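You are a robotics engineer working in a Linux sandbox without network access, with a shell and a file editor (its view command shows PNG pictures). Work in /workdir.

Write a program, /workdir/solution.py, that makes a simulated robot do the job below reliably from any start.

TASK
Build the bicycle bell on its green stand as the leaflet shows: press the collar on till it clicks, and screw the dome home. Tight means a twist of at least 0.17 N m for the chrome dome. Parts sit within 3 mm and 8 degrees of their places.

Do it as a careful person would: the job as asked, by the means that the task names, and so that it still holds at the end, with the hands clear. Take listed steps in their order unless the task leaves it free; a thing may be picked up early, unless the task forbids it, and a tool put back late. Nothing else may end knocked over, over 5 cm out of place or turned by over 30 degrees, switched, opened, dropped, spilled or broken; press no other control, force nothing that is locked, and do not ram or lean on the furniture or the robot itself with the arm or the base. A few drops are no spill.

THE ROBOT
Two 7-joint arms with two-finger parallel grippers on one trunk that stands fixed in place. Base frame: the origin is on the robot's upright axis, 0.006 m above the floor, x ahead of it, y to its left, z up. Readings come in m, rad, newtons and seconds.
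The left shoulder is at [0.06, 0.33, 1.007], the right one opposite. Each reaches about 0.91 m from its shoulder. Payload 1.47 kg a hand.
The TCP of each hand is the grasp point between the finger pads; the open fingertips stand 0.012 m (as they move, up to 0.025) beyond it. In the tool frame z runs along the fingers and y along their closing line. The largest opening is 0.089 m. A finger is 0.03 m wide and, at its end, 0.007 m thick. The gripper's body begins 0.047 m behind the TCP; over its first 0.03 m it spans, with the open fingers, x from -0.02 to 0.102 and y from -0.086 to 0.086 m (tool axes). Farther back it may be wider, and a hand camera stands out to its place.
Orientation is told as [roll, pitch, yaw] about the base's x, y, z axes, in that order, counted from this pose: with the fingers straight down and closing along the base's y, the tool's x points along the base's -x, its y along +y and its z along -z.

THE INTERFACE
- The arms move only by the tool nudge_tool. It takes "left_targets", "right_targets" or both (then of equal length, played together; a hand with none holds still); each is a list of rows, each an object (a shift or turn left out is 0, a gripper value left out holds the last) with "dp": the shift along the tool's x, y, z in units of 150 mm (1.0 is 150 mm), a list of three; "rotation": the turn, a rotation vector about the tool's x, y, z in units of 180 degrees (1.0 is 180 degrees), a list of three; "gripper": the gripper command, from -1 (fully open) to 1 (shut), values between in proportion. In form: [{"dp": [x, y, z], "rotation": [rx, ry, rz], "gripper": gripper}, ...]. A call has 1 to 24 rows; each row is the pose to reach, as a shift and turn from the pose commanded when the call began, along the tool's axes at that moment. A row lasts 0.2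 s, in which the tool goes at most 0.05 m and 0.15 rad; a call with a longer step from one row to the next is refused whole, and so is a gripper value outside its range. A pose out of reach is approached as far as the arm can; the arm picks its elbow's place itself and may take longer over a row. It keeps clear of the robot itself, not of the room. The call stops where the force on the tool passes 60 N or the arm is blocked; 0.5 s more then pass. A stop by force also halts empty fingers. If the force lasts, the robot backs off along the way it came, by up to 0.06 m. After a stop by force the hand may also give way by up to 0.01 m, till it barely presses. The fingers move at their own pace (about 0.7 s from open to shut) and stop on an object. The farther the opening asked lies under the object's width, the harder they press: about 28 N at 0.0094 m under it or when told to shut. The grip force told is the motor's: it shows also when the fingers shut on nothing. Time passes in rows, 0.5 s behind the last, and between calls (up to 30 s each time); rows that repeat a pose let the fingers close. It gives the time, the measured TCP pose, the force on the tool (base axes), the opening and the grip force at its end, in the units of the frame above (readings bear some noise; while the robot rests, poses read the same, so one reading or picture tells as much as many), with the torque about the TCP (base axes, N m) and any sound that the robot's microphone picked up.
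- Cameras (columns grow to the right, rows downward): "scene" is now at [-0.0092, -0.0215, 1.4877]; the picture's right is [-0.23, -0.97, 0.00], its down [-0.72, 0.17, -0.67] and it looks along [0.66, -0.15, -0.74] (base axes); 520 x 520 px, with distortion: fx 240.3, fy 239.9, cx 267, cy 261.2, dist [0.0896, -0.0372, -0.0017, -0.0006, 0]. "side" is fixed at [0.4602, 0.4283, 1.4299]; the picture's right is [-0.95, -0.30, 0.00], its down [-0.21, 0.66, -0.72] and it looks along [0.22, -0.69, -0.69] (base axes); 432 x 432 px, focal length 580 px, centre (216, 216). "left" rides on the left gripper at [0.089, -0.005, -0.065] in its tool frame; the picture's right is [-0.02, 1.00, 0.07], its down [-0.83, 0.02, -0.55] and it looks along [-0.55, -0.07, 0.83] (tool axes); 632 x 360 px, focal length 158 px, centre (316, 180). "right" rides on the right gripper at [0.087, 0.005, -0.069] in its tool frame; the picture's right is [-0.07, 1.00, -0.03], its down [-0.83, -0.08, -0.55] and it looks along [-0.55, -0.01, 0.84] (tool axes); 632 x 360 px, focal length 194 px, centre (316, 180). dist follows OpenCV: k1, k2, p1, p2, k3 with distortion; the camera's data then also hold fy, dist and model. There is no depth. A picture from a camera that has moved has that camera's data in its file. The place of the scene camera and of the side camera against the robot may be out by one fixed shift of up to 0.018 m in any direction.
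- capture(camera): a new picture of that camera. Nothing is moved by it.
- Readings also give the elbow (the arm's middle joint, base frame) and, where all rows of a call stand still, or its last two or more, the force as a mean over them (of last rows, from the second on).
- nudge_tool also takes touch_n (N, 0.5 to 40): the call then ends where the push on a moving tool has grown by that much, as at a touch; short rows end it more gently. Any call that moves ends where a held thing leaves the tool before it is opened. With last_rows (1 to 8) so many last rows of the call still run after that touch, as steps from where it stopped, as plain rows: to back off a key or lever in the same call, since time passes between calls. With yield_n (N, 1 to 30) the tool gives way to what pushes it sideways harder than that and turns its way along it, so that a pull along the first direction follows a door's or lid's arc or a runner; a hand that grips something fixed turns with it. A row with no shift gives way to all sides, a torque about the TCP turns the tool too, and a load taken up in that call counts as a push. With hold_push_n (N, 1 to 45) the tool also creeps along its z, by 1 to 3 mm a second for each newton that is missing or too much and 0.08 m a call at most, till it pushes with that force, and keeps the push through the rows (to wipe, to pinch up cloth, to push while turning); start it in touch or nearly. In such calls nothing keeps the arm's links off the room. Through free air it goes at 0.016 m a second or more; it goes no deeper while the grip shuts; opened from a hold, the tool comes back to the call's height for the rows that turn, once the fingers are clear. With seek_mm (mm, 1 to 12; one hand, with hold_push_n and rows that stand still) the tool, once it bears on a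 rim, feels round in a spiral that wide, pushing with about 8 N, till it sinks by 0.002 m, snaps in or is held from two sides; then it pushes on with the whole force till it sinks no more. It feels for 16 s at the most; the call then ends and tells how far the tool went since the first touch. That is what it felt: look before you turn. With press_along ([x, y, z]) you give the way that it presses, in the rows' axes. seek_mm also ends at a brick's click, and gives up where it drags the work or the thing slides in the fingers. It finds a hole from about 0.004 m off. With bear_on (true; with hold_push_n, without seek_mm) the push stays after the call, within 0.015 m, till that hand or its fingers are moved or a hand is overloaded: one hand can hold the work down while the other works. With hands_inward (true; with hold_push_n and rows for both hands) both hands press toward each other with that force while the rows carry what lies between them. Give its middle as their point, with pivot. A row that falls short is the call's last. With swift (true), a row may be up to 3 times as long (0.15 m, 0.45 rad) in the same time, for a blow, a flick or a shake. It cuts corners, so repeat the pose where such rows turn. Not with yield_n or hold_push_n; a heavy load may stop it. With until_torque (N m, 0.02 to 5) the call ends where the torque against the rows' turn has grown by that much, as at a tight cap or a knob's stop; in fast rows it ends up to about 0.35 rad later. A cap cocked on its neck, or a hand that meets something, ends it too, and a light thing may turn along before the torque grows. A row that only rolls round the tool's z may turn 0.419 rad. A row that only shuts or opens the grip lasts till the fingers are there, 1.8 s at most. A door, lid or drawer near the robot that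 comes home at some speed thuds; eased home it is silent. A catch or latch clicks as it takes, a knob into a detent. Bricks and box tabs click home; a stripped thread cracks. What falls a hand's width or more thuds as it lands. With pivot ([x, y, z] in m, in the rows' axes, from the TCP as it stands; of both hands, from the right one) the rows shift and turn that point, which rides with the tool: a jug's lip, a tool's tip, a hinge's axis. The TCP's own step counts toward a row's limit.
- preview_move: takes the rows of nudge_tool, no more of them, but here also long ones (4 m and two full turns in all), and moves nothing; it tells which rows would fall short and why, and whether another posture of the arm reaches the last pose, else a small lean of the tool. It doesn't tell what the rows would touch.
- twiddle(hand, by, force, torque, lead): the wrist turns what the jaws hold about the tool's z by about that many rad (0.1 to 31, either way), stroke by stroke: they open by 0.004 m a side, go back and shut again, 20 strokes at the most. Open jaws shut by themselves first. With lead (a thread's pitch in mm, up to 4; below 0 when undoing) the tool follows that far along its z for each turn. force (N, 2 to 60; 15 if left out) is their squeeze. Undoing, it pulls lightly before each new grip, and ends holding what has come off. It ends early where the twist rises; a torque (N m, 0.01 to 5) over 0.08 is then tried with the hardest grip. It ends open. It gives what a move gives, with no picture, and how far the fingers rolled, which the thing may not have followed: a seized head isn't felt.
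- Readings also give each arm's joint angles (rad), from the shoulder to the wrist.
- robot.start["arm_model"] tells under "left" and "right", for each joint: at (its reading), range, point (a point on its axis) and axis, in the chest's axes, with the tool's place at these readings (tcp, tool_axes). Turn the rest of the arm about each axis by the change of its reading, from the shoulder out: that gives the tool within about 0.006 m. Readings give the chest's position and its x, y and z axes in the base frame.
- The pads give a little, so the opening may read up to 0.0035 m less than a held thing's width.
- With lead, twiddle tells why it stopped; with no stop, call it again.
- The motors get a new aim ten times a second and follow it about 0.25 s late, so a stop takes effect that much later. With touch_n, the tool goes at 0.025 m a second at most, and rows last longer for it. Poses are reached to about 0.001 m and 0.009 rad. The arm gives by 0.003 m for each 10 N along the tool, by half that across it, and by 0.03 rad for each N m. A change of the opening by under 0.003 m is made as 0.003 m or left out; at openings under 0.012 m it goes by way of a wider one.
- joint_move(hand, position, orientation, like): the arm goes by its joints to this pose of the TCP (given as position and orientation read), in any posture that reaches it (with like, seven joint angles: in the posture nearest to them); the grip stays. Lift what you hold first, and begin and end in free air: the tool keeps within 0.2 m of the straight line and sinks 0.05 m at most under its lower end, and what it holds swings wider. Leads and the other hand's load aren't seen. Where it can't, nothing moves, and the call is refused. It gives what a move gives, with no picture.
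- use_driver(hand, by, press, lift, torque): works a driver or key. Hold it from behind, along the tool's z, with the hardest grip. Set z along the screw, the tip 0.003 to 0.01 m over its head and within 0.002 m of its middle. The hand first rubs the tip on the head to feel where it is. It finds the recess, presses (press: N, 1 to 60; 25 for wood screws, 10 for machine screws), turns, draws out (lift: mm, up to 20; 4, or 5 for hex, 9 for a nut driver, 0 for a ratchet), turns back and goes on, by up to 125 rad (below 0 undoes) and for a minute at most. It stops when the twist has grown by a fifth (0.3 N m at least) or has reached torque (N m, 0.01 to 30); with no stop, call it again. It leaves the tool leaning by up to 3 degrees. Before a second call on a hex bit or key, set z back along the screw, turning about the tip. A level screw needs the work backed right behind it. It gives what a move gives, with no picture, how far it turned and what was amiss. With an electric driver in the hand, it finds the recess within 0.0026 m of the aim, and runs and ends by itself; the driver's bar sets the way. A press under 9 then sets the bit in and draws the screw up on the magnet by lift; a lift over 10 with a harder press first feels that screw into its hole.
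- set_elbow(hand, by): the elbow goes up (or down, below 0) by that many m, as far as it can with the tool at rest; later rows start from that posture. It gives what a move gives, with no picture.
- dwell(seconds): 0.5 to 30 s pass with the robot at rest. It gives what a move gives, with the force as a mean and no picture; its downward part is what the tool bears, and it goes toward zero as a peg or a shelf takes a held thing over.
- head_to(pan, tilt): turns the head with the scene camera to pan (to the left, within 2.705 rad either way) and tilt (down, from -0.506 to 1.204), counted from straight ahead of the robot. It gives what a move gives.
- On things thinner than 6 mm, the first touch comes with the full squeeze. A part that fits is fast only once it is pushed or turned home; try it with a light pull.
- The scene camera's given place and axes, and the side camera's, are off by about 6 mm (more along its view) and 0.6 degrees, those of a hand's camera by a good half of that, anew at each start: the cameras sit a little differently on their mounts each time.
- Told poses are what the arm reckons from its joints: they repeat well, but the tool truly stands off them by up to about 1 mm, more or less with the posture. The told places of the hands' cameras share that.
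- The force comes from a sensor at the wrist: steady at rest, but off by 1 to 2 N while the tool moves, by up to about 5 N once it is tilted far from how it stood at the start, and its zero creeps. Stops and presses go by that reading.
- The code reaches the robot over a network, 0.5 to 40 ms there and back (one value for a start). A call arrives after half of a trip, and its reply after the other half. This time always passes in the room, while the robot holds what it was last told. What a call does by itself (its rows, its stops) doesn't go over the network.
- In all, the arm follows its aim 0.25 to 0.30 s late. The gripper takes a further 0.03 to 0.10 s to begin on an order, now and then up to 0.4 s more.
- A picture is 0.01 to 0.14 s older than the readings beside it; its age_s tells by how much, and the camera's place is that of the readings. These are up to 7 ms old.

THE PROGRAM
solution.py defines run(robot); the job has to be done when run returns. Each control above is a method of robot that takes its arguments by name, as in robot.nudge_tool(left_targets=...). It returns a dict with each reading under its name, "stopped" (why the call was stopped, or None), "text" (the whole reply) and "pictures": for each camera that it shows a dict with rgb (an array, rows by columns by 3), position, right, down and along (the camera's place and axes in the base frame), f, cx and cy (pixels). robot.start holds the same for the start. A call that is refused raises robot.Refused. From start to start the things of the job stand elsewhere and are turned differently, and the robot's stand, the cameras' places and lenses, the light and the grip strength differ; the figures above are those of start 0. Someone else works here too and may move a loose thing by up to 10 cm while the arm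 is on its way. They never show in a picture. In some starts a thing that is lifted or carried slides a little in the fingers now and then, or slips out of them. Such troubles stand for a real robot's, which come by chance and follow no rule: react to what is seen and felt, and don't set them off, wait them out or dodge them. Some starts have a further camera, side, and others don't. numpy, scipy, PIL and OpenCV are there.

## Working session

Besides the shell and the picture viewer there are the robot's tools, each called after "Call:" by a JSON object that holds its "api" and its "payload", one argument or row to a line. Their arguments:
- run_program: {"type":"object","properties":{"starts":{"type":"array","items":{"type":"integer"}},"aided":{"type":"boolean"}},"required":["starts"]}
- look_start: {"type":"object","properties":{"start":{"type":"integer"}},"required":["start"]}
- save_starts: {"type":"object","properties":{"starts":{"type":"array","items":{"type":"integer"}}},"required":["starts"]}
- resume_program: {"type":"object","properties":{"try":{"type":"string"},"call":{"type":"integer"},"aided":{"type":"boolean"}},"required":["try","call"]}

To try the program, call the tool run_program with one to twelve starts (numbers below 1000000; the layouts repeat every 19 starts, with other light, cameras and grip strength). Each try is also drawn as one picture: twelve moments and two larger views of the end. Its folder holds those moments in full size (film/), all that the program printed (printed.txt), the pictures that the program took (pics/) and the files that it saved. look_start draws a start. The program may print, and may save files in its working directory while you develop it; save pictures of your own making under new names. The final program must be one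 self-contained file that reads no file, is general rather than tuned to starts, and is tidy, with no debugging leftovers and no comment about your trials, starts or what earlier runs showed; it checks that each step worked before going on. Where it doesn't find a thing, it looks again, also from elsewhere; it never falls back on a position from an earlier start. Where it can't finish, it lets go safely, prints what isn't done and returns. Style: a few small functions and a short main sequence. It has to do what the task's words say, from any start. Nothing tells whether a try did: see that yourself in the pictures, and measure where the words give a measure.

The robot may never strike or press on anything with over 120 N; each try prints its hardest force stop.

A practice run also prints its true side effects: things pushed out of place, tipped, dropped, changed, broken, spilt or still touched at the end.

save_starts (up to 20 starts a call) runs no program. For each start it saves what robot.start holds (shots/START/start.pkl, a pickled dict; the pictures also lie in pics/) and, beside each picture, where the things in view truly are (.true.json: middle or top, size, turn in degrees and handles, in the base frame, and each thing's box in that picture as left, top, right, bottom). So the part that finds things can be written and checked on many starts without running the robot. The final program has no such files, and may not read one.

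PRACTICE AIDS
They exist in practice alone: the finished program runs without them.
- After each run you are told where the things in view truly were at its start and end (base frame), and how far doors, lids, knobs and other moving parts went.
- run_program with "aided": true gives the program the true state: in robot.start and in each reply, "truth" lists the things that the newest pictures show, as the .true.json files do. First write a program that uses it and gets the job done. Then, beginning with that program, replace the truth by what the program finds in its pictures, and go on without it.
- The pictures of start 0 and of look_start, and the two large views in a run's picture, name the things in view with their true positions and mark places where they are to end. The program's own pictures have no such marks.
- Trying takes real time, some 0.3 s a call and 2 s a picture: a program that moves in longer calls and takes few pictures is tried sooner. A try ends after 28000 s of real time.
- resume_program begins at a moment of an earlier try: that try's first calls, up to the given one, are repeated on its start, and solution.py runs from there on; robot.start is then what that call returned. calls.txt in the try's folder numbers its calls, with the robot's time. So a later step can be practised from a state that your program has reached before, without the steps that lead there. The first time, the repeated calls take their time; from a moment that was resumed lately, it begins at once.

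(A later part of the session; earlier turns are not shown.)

View /workdir/v/a.png

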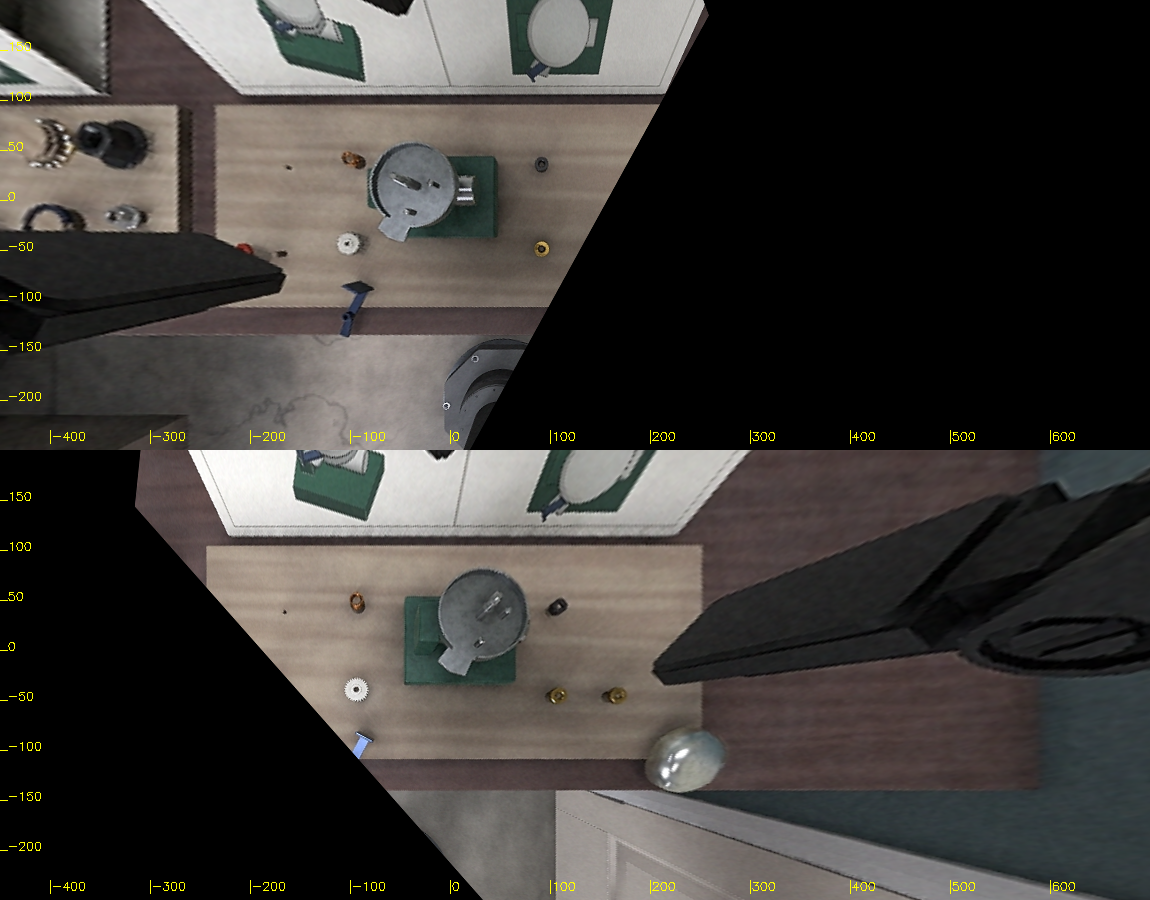

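```bash
cd /workdir && ls && cat src/a_geom.py
```

```text
dv.py
dv_geom.py
fk.py
m1.pkl
m1.py
m1b.pkl
m2.py
m3.py
mot.py
pics
runs
shots
solution.py
src
start0
tab.py
ut.py
v
x1.py
x2.py
"""Builds the bicycle bell: lever, spring, cog, spinner, two rings, collar and dome.

Things are located by laying their outlines over the hand cameras' pictures.
Poses are 4 x 4 matrices in the base frame, and all lengths are in millimetres.
"""
import functools
import itertools

import cv2
import numpy as np
from scipy.ndimage import maximum_filter
from scipy.spatial import ConvexHull
from scipy.spatial.transform import Rotation

UP = np.array([0.0, 0.0, 1.0])
DEG = np.pi / 180


class Trouble(Exception):
    """A step did not work."""


# ---------------------------------------------------------------- geometry

def shift(x=0.0, y=0.0, z=0.0):
    pose = np.eye(4)
    pose[:3, 3] = x, y, z
    return pose


def turn(x=0.0, y=0.0, z=0.0):
    pose = np.eye(4)
    pose[:3, :3] = cv2.Rodrigues(np.array([x, y, z], float))[0]
    return pose


def nudge(change):
    """A small move: three shifts and three turns in degrees."""
    return shift(*change[:3]) @ turn(*np.asarray(change[3:6]) * DEG)


def turn_of(pose):
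    return Rotation.from_matrix(pose[:3, :3]).as_rotvec()


def heading(pose):
    return np.arctan2(pose[1, 0], pose[0, 0])


def lean(pose):
    return np.arccos(np.clip(pose[2, 2], -1, 1))


def at(pose):
    return pose[:3, 3]


def apply(pose, points):
    return np.asarray(points, float) @ pose[:3, :3].T + pose[:3, 3]


def unit(vectors):
    return vectors / (norm(vectors, axis=-1, keepdims=True) + 1e-12)


inv, norm = np.linalg.inv, np.linalg.norm
DOWN = turn(y=np.pi)


def box(xs, ys, zs):
    return np.array(list(itertools.product(xs, ys, zs)), float)


def prism(corners, zs):
    return np.array([(x, y, z) for x, y in corners for z in zs], float)


def lathe(*profile, x=0.0, y=0.0, sides=24):
    """The corners of a round body, from its (radius, height) profile."""
    angles = np.arange(sides) * 2 * np.pi / sides
    grow = 1 + (np.pi / sides) ** 2 / 3
    return np.array([(x + grow * r * np.cos(a), y + grow * r * np.sin(a), z) for r, z in profile for a in angles])


def circle(radius, z, start=0, end=360, sides=24):
    angles = np.linspace(start, end, sides + 1) * DEG
    return np.stack([radius * np.cos(angles), radius * np.sin(angles), np.full(sides + 1, z)], axis=1)


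class Shape:
    """A body of convex solids. Marks are lines on faces that look up; screens are solids without edges."""

    def __init__(self, solids, marks=(), screens=(), size=1.0, step=1.2):
        hulls = [ConvexHull(size * solid) for solid in (*solids, *screens)]
        planes = [np.unique(hull.equations.round(4), axis=0) for hull in hulls]
        self.planes = np.vstack(planes)
        self.firsts = np.cumsum([0] + [len(group) for group in planes[:-1]])
        edges = [(size * a, size * b, np.array([UP, UP]), True) for mark in marks for a, b in zip(mark, mark[1:])]
        for hull in hulls[:len(solids)]:
            for face, others in enumerate(hull.neighbors):
                for other in others[others > face]:
                    ends = hull.points[np.intersect1d(hull.simplices[face], hull.simplices[other])]
                    normals = hull.equations[[face, other], :3]
                    if normals[0] @ normals[1] < 0.99999:
                        edges.append((*ends, normals, normals[0] @ normals[1] < 0.75))
        samples = []
        for a, b, normals, sharp in edges:
            count = max(1, round(norm(b - a) / step))
            samples += [(a + (b - a) * (n + 0.5) / count, unit(b - a), normals, sharp) for n in range(count)]
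        self.points, self.tangents, self.normals, self.sharp = map(np.array, zip(*samples))
        self.sparse = self.points[np.unique((self.points / 2.5).round(), axis=0, return_index=True)[1]]
        self.middle = (self.points.min(0) + self.points.max(0)) / 2
        self.radius = norm(self.points - self.middle, axis=1).max()

    def hides(self, points, eye):
        """Which of the points the body hides from the eye."""
        rate = (eye - points) @ self.planes[:, :3].T + 1e-12
        cut = -(points @ self.planes[:, :3].T + self.planes[:, 3] + 0.03) / rate
        enter = np.maximum.reduceat(np.where(rate < 0, cut, 0).clip(0), self.firsts, axis=1)
        leave = np.minimum.reduceat(np.where(rate > 0, cut, 1).clip(max=1), self.firsts, axis=1)
        return (enter < leave).any(1)

    def outline(self, eye):
        """The indices of the edge samples that show from the eye."""
        facing = np.einsum("nfk,nk->nf", self.normals, eye - self.points) > 0
        shown = np.flatnonzero((facing[:, 0] != facing[:, 1]) | self.sharp & facing.any(1))
        return shown[~self.hides(self.points[shown], eye)]

    def distance(self, points):
        """About how far the nearest of the points lies outside the body."""
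        heights = points @ self.planes[:, :3].T + self.planes[:, 3]
        return np.maximum.reduceat(heights, self.firsts, axis=1).min()


def gap(shape, pose, things, enough=15.0):
    """How much room a shape has among things (pairs of shape and pose)."""
    room = enough
    for other, place in things:
        relative = inv(pose) @ place
        if shape.distance(apply(relative, [other.middle])) - other.radius < room:
            room = min(room, shape.distance(apply(relative, other.sparse)),
                       other.distance(apply(inv(relative), shape.sparse)))
    return room
```

```bash
cd /workdir && cat src/b_kit.py src/c_vision.py src/d_hand.py
```

```text
# ---------------------------------------------------------------- the kit
# The stand's frame has its origin on the board under the post, x to the right and y toward the leaflet.
# A part's frame has its origin at the lower end of its bore. The figures are those of a kit of size 1.

FLOOR, RIM, SHOULDER, POST_TOP = 63.2, 69.3, 77.5, 90.3
LEVER_PIN, COG_PIN, PIN_TOP = (-2.0, -18.25), (13.72, 0.0), 73.8
SPINNER_ARM = 17.2
BOARD_X, BOARD_Y, BOARD_THICKNESS = (-222.6, 222.6), (-101.0, 91.0), 12.2
PEGS = {"spring": [(-86, 35.7, 6.0)], "cog": [(-86, -40.5, 5.0)], "collar": [(86, 30, 5.8)],
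        "ring": [(86, -46, 8.2), (136, -46, 8.2)]}
SPARE_PEGS = [(-159, -52), (-161, 27)]


def stand_shape(size):
    def pin(radius, bottom, top, x=0.0, y=0.0):
        return lathe((radius, bottom), (radius, top - 0.9), (radius - 0.9, top), x=x, y=y, sides=12)

    rim = [circle(radius, RIM, -96, 227, 72) for radius in (27.15, 28.35)]
    wall = [np.vstack([circle(r, z, a, a + 19, 1) for r in (27.6, 28.3) for z in (FLOOR - 1, RIM - 0.1)])
            for a in range(-96, 227, 19)]
    tab = prism([(-19.2, -20), (-27.7, -28.3), (-19.4, -35.6), (-9, -38.6), (-6.2, -27)], (FLOOR - 1.8, FLOOR))
    return Shape([box((-45.55, 45.55), (-35.3, 35.3), (0, 19.1)), box((-38.5, -24.8), (-13.7, 13.7), (19.1, 56.7)),
                  lathe((10.5, -24.8), (10.5, 36.4), x=45.4, sides=16)[:, ::-1],
                  lathe((28.35, 60.5), (27.15, FLOOR), sides=48), tab,
                  pin(2.03, FLOOR, PIN_TOP, *LEVER_PIN), pin(2.03, FLOOR, PIN_TOP, *COG_PIN),
                  lathe((3.2, FLOOR), (3.2, SHOULDER), sides=12), pin(2.58, SHOULDER, POST_TOP)],
                 rim, wall, size, step=1.8)


def board_shape(size):
    return Shape([box(BOARD_X, BOARD_Y, (-BOARD_THICKNESS, 0))], size=size, step=5)


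def surroundings_shape(size):
    """What stands about the board: table, leaflets, the next kit, the wall and the pegs."""
    table, back = -BOARD_THICKNESS * size, BOARD_Y[1] * size + 14
    slope = [(back, table), (back + 150, table + 280), (400, table + 280), (400, table)]
    pegs = [lathe((4.6, 0), (4.6, z), (2, z + 3.5), x=x, y=y, sides=8) for group in PEGS.values() for x, y, z in group]
    pegs += [lathe((3, 0), (3, 9), x=x, y=y, sides=8) for x, y in SPARE_PEGS]
    return Shape([box((-900, 600), (-175, 400), (-80, table)), box((-900, -282), (-120, 150), (table, 2)),
                  box((-900, -300), (-110, 150), (0, 26)), box((560, 600), (-600, 400), (0, 600)),
                  np.array([(x, y, z) for x in (-900, 225 * size) for y, z in slope]),
                  *[size * peg for peg in pegs]], step=40)


class Part:
    """A loose part. A hold is (frame, width): the jaws close along the frame's y, on its origin.

    The first of the holds is the one for fitting; entry is how far over its seat the part meets its pin.
    """

    def __init__(self, name, size, solids, bore, holds, seat, entry, symmetry):
        self.name, self.symmetry, self.entry = name, symmetry, size * entry
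        self.shape = Shape(solids, [circle(*bore)] if bore else [], size=size, step=3 if name == "dome" else 1.2)
        self.holds = [(shift(*size * np.array(point)) @ frame, size * width) for point, frame, width in holds]
        self.seat = shift(*size * np.array(seat[:3])) @ turn(z=seat[3] * DEG)
        self.height = self.shape.points[:, 2].max()
        self.pose = None
        self.fitted = False

    def turns(self):
        """The turns about its bore that leave the part as it is."""
        return [turn(z=2 * np.pi * n / self.symmetry) for n in range(self.symmetry)]

    def middle(self):
        return apply(self.pose, self.shape.middle)


ROUND = 24


def kit_parts(size):
    """The parts in the leaflet's order."""
    across, along, flat = np.eye(4), turn(z=np.pi / 2), turn(x=np.pi / 2)
    sector = apply(turn(z=10.9 * DEG), prism([(3, -2.8), (3, 2.8), (20.2, 4.2), (20.2, -4.2)], (0, 2)))
    lever = [lathe((3.62, 0), (3.62, 7.2), sides=16), box((-30.6, -3.6), (-4, 4), (0, 2)),
             box((-32.75, -30.6), (-7.7, 7.7), (0, 21)), sector]
    ends = (-SPINNER_ARM, SPINNER_ARM)
    spinner = [lathe((4.76, 0), (4.76, 11.6), sides=16), np.vstack([lathe((6, 11.6), (6, 14.5), x=x) for x in ends]),
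               *[lathe((1.97, 14.5), (1.97, 20.4), (1.4, 21), x=x, sides=12) for x in ends]]
    crown = [(29.5 * np.cos(a) ** 0.89, 7.35 + 15.4 * np.sin(a) ** 0.89) for a in np.linspace(0, 1.4, 7)]
    return [
        Part("lever", size, lever, (2.6, 7.2),
             [((-31.7, 0, 10), along, 2.15), ((-31.7, 0, 12), across, 15.4), ((0, 0, 4.5), across, 7.3),
              ((0, 0, 3.6), flat, 7.2)], (*LEVER_PIN, FLOOR, 35.8), PIN_TOP - FLOOR, 1),
        Part("spring", size, [lathe((5.65, 0), (5.65, 8.1))], (4.3, 8.1), [((0, 0, 6.4), across, 11.4)],
             (*LEVER_PIN, FLOOR + 2, 0), PIN_TOP - FLOOR - 2, ROUND),
        Part("cog", size, [lathe((8.75, 4), (8.75, 9.5)), lathe((4, 0), (4, 10.2), sides=16)], (2.2, 10.2),
             [((0, 0, 8.3), across, 18)], (*COG_PIN, FLOOR, 0), PIN_TOP - FLOOR, ROUND),
        Part("spinner", size, spinner, (3.52, 14.5),
             [((0, 0, 13), across, 12), ((0, 0, 13), along, 46.4), ((0, 0, 5), along, 9.5), ((0, 0, 7.2), flat, 14.5)],
             (0, 0, FLOOR, 0), POST_TOP - FLOOR, 2),
        *[Part("ring", size, [lathe((6.55, 0), (6.55, 4.1))], (2.8, 4.1), [((0, 0, 2.7), across, 13.4)],
               (x, 0, FLOOR + 14.5, 0), 6.5, ROUND) for x in ends],
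        Part("collar", size, [lathe((6.05, 0), (6.05, 7.6))], (3.1, 7.6), [((0, 0, 6.3), across, 12)],
             (0, 0, FLOOR + 14.5, 0), POST_TOP - FLOOR - 14.5, ROUND),
        Part("dome", size, [lathe((29.5, 0), *crown, sides=36)], None, [((0, 0, 3.8), across, 59)],
             (0, 0, RIM + 1, 0), POST_TOP - RIM - 1, ROUND)]


def fingertip(opening):
    """How far the fingertips stand beyond the TCP: the fingers swing on links."""
    return np.sqrt(55 ** 2 - (opening / 2 - 9) ** 2) - 30.8


@functools.cache
def jaw_solids(opening):
    tip, half, solids = fingertip(opening), opening / 2, []
    for side in (-1, 1):
        links = [box((-15, 15), (half + 2, half + 22), (tip - 42,)), box((-15, 15), (10, half + 42), (tip - 75,))]
        solids += [solid * (1, side, 1) for solid in (box((-15, 15), (half, half + 7), (tip - 42, tip)),
                                                      box((-9, 9), (half, half + 12), (tip - 42, tip - 8)),
                                                      np.vstack(links))]
    return solids + [np.vstack([box((-22, 22), (-45, 45), (-47,)), box((-40, 40), (-62, 62), (-105, -250))])]


@functools.cache
def jaw_shape(opening):
    return Shape(jaw_solids(opening), step=50)


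@functools.cache
def hand_shape(opening):
    extras = [box((-62, -30), (-30, 30), (-150, -72)), box((66, 114), (-32, 32), (-100, -44))]
    return Shape(jaw_solids(opening) + extras, step=9)


def pad_shape(opening):
    """The far and lower edges of the pads' faces, which the hand's own camera sees against the room."""
    tip = fingertip(opening)
    lines = [np.array([(-14.7, y, tip - 30), (-14.7, y, tip - 3)]) for y in (-opening / 2 - 0.15, opening / 2 + 0.15)]
    lines += [np.array([(-12, line[0, 1], tip), (12, line[0, 1], tip)]) for line in lines]
    return Shape([], [line * (-1, 1, -1) for line in lines], [box((0, 1), (0, 1), (300, 301))])


# ---------------------------------------------------------------- pictures

CONTRASTS = np.array([[0.33, 0.34, 0.33], [1, -1, 0], [0.35, 0.35, -0.7]], np.float32)


def camera_pose(picture):
    pose = shift(*1000 * np.array(picture["position"]))
    pose[:3, :3] = np.transpose([picture["right"], picture["down"], picture["along"]])
    return pose


def sample(image, pixels, how=cv2.INTER_LINEAR):
    """The image's values at an array of (column, row) places."""
    flat = pixels.reshape(-1, 2).astype(np.float32)
    padded = np.vstack([flat, np.zeros((1000 - len(flat) % 1000, 2), np.float32)]).reshape(-1, 1000, 2)
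    values = cv2.remap(image, padded, None, how, borderMode=cv2.BORDER_REPLICATE)
    return values.reshape(-1, *image.shape[2:])[:len(flat)].reshape(*pixels.shape[:-1], *image.shape[2:])


class View:
    """A picture from a hand's camera."""

    def __init__(self, picture, hand):
        self.hand, self.rgb, self.focal = hand, picture["rgb"], picture["f"]
        self.centre = np.array([picture["cx"], picture["cy"]]) - 0.5
        self.tool = camera_pose(picture) @ inv(hand.told_mount)
        self.opening = hand.opening
        self.contrasts = cv2.GaussianBlur(self.rgb.astype(np.float32) @ CONTRASTS.T, (0, 0), 0.7)

    @property
    def camera(self):
        return self.tool @ self.hand.mount

    def pixels(self, points, pose=np.eye(4)):
        local = apply(inv(self.camera) @ pose, points)
        return self.centre + self.focal * local[..., :2] / local[..., 2:].clip(1)

    def shows(self, points, screens=()):
        """Which of the points are in the picture, and hidden neither by the jaws nor by the screens."""
        pixels = self.pixels(points)
        shown = ((pixels > 3) & (pixels < np.array(self.rgb.shape[1::-1]) - (4, 50))).all(1)
        for shape, pose in [(jaw_shape(max(0, round(self.opening - 1))), self.tool @ shift(z=0.6)), *screens]:
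            shown[shown] = ~shape.hides(apply(inv(pose), points[shown]), apply(inv(pose), at(self.camera)))
        return shown

    def outline(self, shape, pose, screens=()):
        """The visible edge points of a shape, their pixels, and the directions across the edges there."""
        index = shape.outline(apply(inv(pose), at(self.camera)))
        index = index[self.shows(apply(pose, shape.points[index]), screens)] if screens is not None else index
        points = shape.points[index]
        pixels = self.pixels(points, pose)
        along = unit(self.pixels(points + 0.1 * shape.tangents[index], pose) - pixels)
        return points, pixels, along[:, ::-1] * (1, -1)

    def nearest_edges(self, pixels, across, reach):
        """How far across from each pixel the picture has an edge, and how clear that is (0 to 1)."""
        offsets = np.arange(-reach - 1, reach + 1.1, 0.5)
        line = sample(self.contrasts, pixels[:, None] + offsets[:, None] * across[:, None], cv2.INTER_CUBIC)
        slope = norm(line[:, 2:] - line[:, :-2], axis=2) / (line[..., 0].mean(1, keepdims=True) + 30)
        before, here, after, offsets = slope[:, :-2], slope[:, 1:-1], slope[:, 2:], offsets[2:-2]
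        clear = (here >= before) * (here >= after) * here ** 2 / (here ** 2 + 0.06 ** 2)
        best = np.arange(len(pixels)), np.argmax(clear * np.exp(-2 * (offsets / reach) ** 2), axis=1)
        between = (after[best] - before[best]) / (2 * here[best] - before[best] - after[best] + 1e-9)
        return offsets[best[1]] + 0.25 * between.clip(-1, 1), clear[best]

    def agreement(self, shape, pose, screens=()):
        """The share of a shape's outline that lies on edges of the picture."""
        _, pixels, across = self.outline(shape, pose, screens)
        offsets, clear = self.nearest_edges(pixels, across, 2)
        return np.sum(clear * np.exp(-offsets ** 2)) / (len(pixels) + 3)


def fit(layers, place, spread, reaches):
    """Finds the parameters that put outlines on the pictures' edges.

    A layer is (view, shape, screens), and place(parameters) gives the pose of each. The parameters are
    expected within their spread of zero. Each round looks for edges within one of the reaches (pixels).
    """
    spread = np.asarray(spread, float)
    state = np.zeros(len(spread))
    for reach in reaches:
        matches, clear = [], []
        for (view, shape, screens), pose in zip(layers, place(state * spread)):
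            points, pixels, across = view.outline(shape, pose, screens)
            offsets, weights = view.nearest_edges(pixels, across, reach)
            matches.append((view, points, pixels + offsets[:, None] * across, across))
            clear.append(weights)

        def misses(trial):
            return np.concatenate([((view.pixels(points, pose) - edges) * across).sum(1)
                                   for (view, points, edges, across), pose in zip(matches, place(trial * spread))])

        miss, step = misses(state), np.zeros(len(state))
        slopes = np.array([(misses(state + 1e-3 * axis) - miss) / 1e-3 for axis in np.eye(len(state))])
        for _ in range(6):
            weighted = slopes * np.concatenate(clear) / (1 + ((miss + step @ slopes) / (0.25 * reach)) ** 2) / reach
            step = -np.linalg.solve(weighted @ slopes.T + np.eye(len(state)), weighted @ miss + state)
        state += step
    place(state * spread)
    return state * spread


def fit_pose(views, shape, pose, spread, reaches=(5, 4, 3, 2, 2), screens=()):
    """Refines the pose of a thing at rest; the spread is along and about the base axes."""
    pivot = shift(*apply(pose, shape.middle))

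    def place(change):
        return [pivot @ nudge(change) @ inv(pivot) @ pose] * len(views)

    return place(fit([(view, shape, screens) for view in views], place, spread, reaches))[0]


# ---------------------------------------------------------------- the hands

FULL_STRETCH = 647.0
ELBOW_UP = [0.0, 0.0, 0.0, 1.77, 0.0, 1.37, 1.57]


class Hand:
    def __init__(self, robot, side):
        self.robot, self.side = robot, side
        start = robot.start
        self.shoulder = 1000 * (np.array(start["chest position"]) + start["arm_model"][side]["point"][0])
        inward = -np.sign(self.shoulder[1])
        self.home = shift(*self.shoulder + (480, 0, 55)) @ turn(z=inward * np.pi / 2) @ DOWN
        self.read(start)
        self.told_mount = inv(self.pose) @ camera_pose(start["pictures"][side])
        self.mount_error = np.zeros(6)
        self.load = None
        self.grip = np.eye(4)

    @property
    def mount(self):
        return self.told_mount @ nudge(self.mount_error)

    def read(self, reply):
        self.reply = reply
        self.pose = shift(*1000 * np.array(reply[self.side + "_position"]))
        self.pose[:3, :3] = Rotation.from_euler("xyz", reply[self.side + "_orientation"]).as_matrix() @ DOWN[:3, :3]
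        self.opening = 1000 * reply[self.side + "_opening"]
        self.force = np.array(reply[self.side + "_force"])
        self.torque = np.array(reply[self.side + "_torque"])
        return reply

    def unfold(self):
        """Goes home by the joints, into the posture with the elbow up."""
        angles = Rotation.from_matrix((self.home @ DOWN)[:3, :3]).as_euler("xyz")
        self.read(self.robot.joint_move(hand=self.side, position=list(at(self.home) / 1000),
                                        orientation=list(angles), like=ELBOW_UP))

    def wrist(self, pose):
        """How far the wrist is from the shoulder at this pose, and how far the hand is rolled."""
        flange = apply(pose, (0, 0, -247)) - self.shoulder
        outward = unit(flange - (flange @ pose[:3, 2]) * pose[:3, 2])
        return norm(flange - 76 * outward), np.arctan2(-outward @ pose[:3, 1], outward @ pose[:3, 0])

    def reaches(self, pose, spare=0.0):
        stretch, roll = self.wrist(pose)
        return 330 < stretch < FULL_STRETCH - spare and abs(roll) < 2.7

    def line(self, start, end, step=30.0):
        """Poses along the straight way, rolling the way round that the wrist allows."""
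        change = inv(start) @ end
        roll = np.arctan2(change[1, 0] - change[0, 1], change[0, 0] + change[1, 1])
        roll += 2 * np.pi * round((self.wrist(end)[1] - self.wrist(start)[1] - roll) / (2 * np.pi))
        swing = turn_of(change @ turn(z=-roll))
        count = int(max(norm(at(change)) / step, (norm(swing) + abs(roll)) / 0.135)) + 1
        return [start @ shift(*at(change) * s) @ turn(*swing * s) @ turn(z=roll * s)
                for s in np.arange(1, count + 1) / count]

    def play(self, poses, opening=None, **options):
        """Runs through the poses; tells whether it did so without a stop."""
        origin = self.pose
        for first in range(0, len(poses), 24):
            batch = poses[first:first + 24]
            rows = [{"dp": list(at(step) / 150), "rotation": list(turn_of(step) / np.pi)}
                    for step in inv(origin) @ batch]
            if opening is not None:
                rows = [{**row, "gripper": float(np.clip(1 - opening / 44.5, -1, 1))} for row in rows]
            if self.read(self.robot.nudge_tool(**{self.side + "_targets": rows}, **options))["stopped"]:
                return False
            origin = batch[-1]
            if norm(at(self.pose) - at(origin)) > 15:
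                return False
        return True

    def glide(self, *stations, step=30.0):
        """Goes through free air by way of these poses, and comes to rest."""
        poses = [pose for start, end in zip((self.pose, *stations), stations) for pose in self.line(start, end, step)]
        if not self.play(poses + [poses[-1]] * 3):
            raise Trouble(f"the {self.side} hand did not get through ({self.reply['stopped'] or 'out of reach'})")

    def trim(self, pose):
        """Takes out what is left between the hand and this pose."""
        for _ in range(4):
            rest = inv(self.pose) @ pose
            if norm(at(rest)) < 0.17 and norm(turn_of(rest)) < 0.004:
                break
            self.glide(pose, step=10)

    def lower(self, depth, force=3.5, pace=0.8):
        """Goes straight down; tells whether it touched something."""
        steps = np.linspace(0, depth, int(depth / pace) + 2)[1:]
        return not self.play([shift(z=-step) @ self.pose for step in steps], touch_n=force)

    def set_jaws(self, opening):
        self.play([self.pose] * 3, opening)

    def rest(self):
        self.read(self.robot.dwell(seconds=0.5))

    def look(self):
        return View(self.robot.capture(camera=self.side)["pictures"][self.side], self)
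```

```bash
cd /workdir && cat ut.py tab.py && cat solution.py | tail -90 && ls runs runs/008*
```

```text
import pickle,numpy as np,cv2,glob
np.set_printoptions(precision=4,suppress=True,linewidth=160)
def load(n,f='log.pkl'):
    return pickle.load(open(sorted(glob.glob(f'runs/{int(n):03d}_*'))[0]+'/'+f,'rb'))
def grid(ims,n,fn='v/a.png'):
    ims=[np.ascontiguousarray(i) for i in ims]
    while len(ims)%n: ims.append(ims[0]*0)
    cv2.imwrite(fn, np.vstack([np.hstack(ims[i:i+n]) for i in range(0,len(ims),n)])[:,:,::-1])
def proj(pic,P):
    d=(np.asarray(P)-pic['position'])@np.array([pic['right'],pic['down'],pic['along']]).T
    return np.stack([pic['cx']+pic['f']*d[...,0]/d[...,2]-.5,pic['cy']+pic['f']*d[...,1]/d[...,2]-.5],-1)
def zoom(pic,P,half,n=400,up=(0,0,1)):
    P=np.asarray(P,float);z=P-pic['position'];z/=np.linalg.norm(z)
    x=np.cross(z,up)
    if np.linalg.norm(x)<.2: x=np.cross(z,pic['down'])
    x/=np.linalg.norm(x);y=np.cross(z,x)
    g=np.linspace(-half,half,n)
    uv=proj(pic,P+g[None,:,None]*x+g[:,None,None]*y).astype(np.float32)
    return cv2.remap(pic['rgb'],uv[...,0],uv[...,1],cv2.INTER_CUBIC)
def label(im,t):
    im=np.ascontiguousarray(im);cv2.putText(im,str(t),(3,14),0,.5,(255,255,0),1);return im
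import json,glob,numpy as np,sys
names=['thumb lever','spinner','lever spring','cog','collar','striker ring','chrome dome']
rows={n:[] for n in names}
for s in map(int,sys.argv[1:]):
    T={}
    for f in glob.glob(f'shots/{s}/pics/*.true.json'):
        for t in json.load(open(f))['things']:
            T[(t['name'],tuple(t['centre']))]=t
    b=[t for t in T.values() if t['name']=='bell base']
    if not b: continue
    b=b[0]
    k=b['size'][2]/0.09

    a=np.radians(b['yaw']);R=np.array([[np.cos(a),np.sin(a)],[-np.sin(a),np.cos(a)]])
    for _,t in sorted(T.items()):
        if t['name'] in rows: rows[t['name']].append('%2d %4.0f %4.0f y%3.0f t%d z%.0f'%(s,*(1000*R@(np.array(t['centre'][:2])-b['centre'][:2])/k),(t['yaw']-b['yaw'])%360,t['tilt'],1000*(t['centre'][2]-b['foot_top_z'][0])/k))
for n in names:
    print(n); print(' | '.join(rows[n]))
        """Runs through the poses; tells whether it did so without a stop."""
        origin = self.pose
        for first in range(0, len(poses), 24):
            batch = poses[first:first + 24]
            rows = [{"dp": list(at(step) / 150), "rotation": list(turn_of(step) / np.pi)}
                    for step in inv(origin) @ batch]
            if opening is not None:
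                rows = [{**row, "gripper": float(np.clip(1 - opening / 44.5, -1, 1))} for row in rows]
            if self.read(self.robot.nudge_tool(**{self.side + "_targets": rows}, **options))["stopped"]:
                return False
            origin = batch[-1]
            if norm(at(self.pose) - at(origin)) > 15:
                return False
        return True

    def glide(self, *stations, step=30.0):
        """Goes through free air by way of these poses, and comes to rest."""
        poses = [pose for start, end in zip((self.pose, *stations), stations) for pose in self.line(start, end, step)]
        if not self.play(poses + [poses[-1]] * 3):
            raise Trouble(f"the {self.side} hand did not get through ({self.reply['stopped'] or 'out of reach'})")

    def trim(self, pose):
        """Takes out what is left between the hand and this pose."""
        for _ in range(4):
            rest = inv(self.pose) @ pose
            if norm(at(rest)) < 0.17 and norm(turn_of(rest)) < 0.004:
                break
            self.glide(pose, step=10)

    def set_jaws(self, opening):
        self.play([self.pose] * 3, opening)

    def rest(self):
        self.read(self.robot.dwell(seconds=0.5))

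    def look(self):
        return View(self.robot.capture(camera=self.side)["pictures"][self.side], self)
import pickle
np.set_printoptions(precision=2,suppress=True,linewidth=160)
FULL_STRETCH=646
ELBOW_UP=[0,0,0,1.77,0,1.37,1.57]
LOG=[]
def nudge(v): return shift(*v[:3])@turn(*(np.array(v[3:6])*DEG))
def camera_pose(p):
    T=shift(*np.array(p['position'])*1000);T[:3,:3]=np.array([p['right'],p['down'],p['along']]).T;return T
def snap(h,tag):
    r=h.robot.capture(camera=h.side)
    LOG.append(dict(tag=tag,side=h.side,p=at(h.pose)/1000,R=h.pose[:3,:3],w=h.opening/1000,pic=r['pictures'][h.side],truth=r.get('truth')))
def fingertip(w): return np.sqrt(55**2-(w/2-9)**2)-30
def handshape(w,cam):
    z=fingertip(w);S=[]
    for s in(-1,1):
        S+=[box((-16,16),(s*w/2,s*(w/2+7)),(z-42,z)),box((-10,10),(s*w/2,s*(w/2+13)),(z-42,z-8)),
          np.vstack([box((-16,16),(s*(w/2+2),s*(w/2+22)),(z-42,)),box((-16,16),(s*10,s*(w/2+42)),(z-75,))])]
    S+=[np.vstack([box((-22,22),(-50,50),(-47,)),box((-40,40),(-65,65),(-110,-250))]),box((-62,-30),(-30,30),(-72,-150)),box((-20,20),(-24,24),(-35,19))+cam]
    return Shape(S,step=6)
def main(robot):
    T={t['name']:t for t in robot.start['truth']}
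    l,a=Hand(robot,'left'),Hand(robot,'right');l.unfold();a.unfold()
    b=T['bell base'];c=np.array(b['centre'])*1000;c[2]=b['foot_top_z'][0]*1000
    K=shift(*c)@turn(z=b['yaw']*DEG)
    room=Shape([apply(K,s) for s in [box((-900,900),(-170,400),(-100,0)),box((-50,50),(-42,40),(0,75)),lathe((5,0),(5,96)),box((-900,-280),(-110,150),(0,30)),
       np.array([(x,y,z) for x in(-900,240) for y,z in((110,-13),(265,265),(330,-13))])]])
    def shot(h,P,yaw,tilt,el,d,tag):
        R=turn(z=yaw*DEG)@turn(y=tilt*DEG)@DOWN
        eye=P+apply(turn(z=yaw*DEG),[-d*np.cos(el*DEG),0,d*np.sin(el*DEG)])
        G=shift(*eye-apply(R,at(h.mount)))@R
        if not h.reaches(G) or not h.reaches(shift(z=c[2]+150-G[2,3])@G): print('skip',tag,yaw,h.wrist(G));return
        hs=handshape(h.opening,at(h.mount))
        if min(room.distance(apply(G,hs.points)).min(),hs.distance(apply(inv(G),room.corners)).min())<5: print('collides',tag,yaw);return
        h.glide(shift(z=max(0,c[2]+150-h.pose[2,3]))@h.pose,shift(z=max(0,c[2]+150-G[2,3]))@G,G)
        p=h.pose;h.rest()
        print(tag,at(p)-at(G),at(h.pose)-at(G),turn_of(inv(G)@h.pose)/DEG,np.array(h.wrist(G)),h.reply[h.side+'_joint angles'],h.force)
        snap(h,tag)
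    P=c+[0,0,70]
    for yaw in (60,110,160,210,260,310):
        shot(a,P,yaw,0,60,200,'far');shot(a,P,yaw,0,80,85,'basetop');shot(a,P,yaw,-15,35,85,'base')
    for n in ('collar','striker ring','chrome dome','thumb lever','cog','lever spring','spinner'):
        P=np.array(T[n]['centre'])*1000
        for yaw in {'collar':(210,290),'striker ring':(220,290),'chrome dome':(100,200,290),'thumb lever':(70,110,160,240),'cog':(90,170),'lever spring':(140,170),'spinner':(100,170,250)}[n]:
            if n=='spinner' and yaw==100: a.glide(shift(z=100)@a.pose,a.home);a=l
            if n=='lever spring': shot(a,P,yaw,15,80,130,n);continue
            shot(a,P,yaw,0,75,100 if 'dome' in n else 90,n);shot(a,P,yaw,-30,33,85 if 'dome' in n else 60,n)
    a.glide(shift(z=100)@a.pose,a.home)
    P=c+[0,0,70]
    for yaw in (80,120,160,200,240):
        shot(a,P,yaw,25,85,200,'far');shot(a,P,yaw,20,90,100,'basetop');shot(a,P,yaw,10,60,100,'base')
def run(robot):
    try: main(robot)
    finally: pickle.dump(LOG,open('log.pkl','wb'))
runs:
002_start0
003_start0
004_start0
006_start0
007_start0
008_start0

runs/008_start0:
calls.txt
film
film.png
log.pkl
pics
printed.txt
solution.py
```

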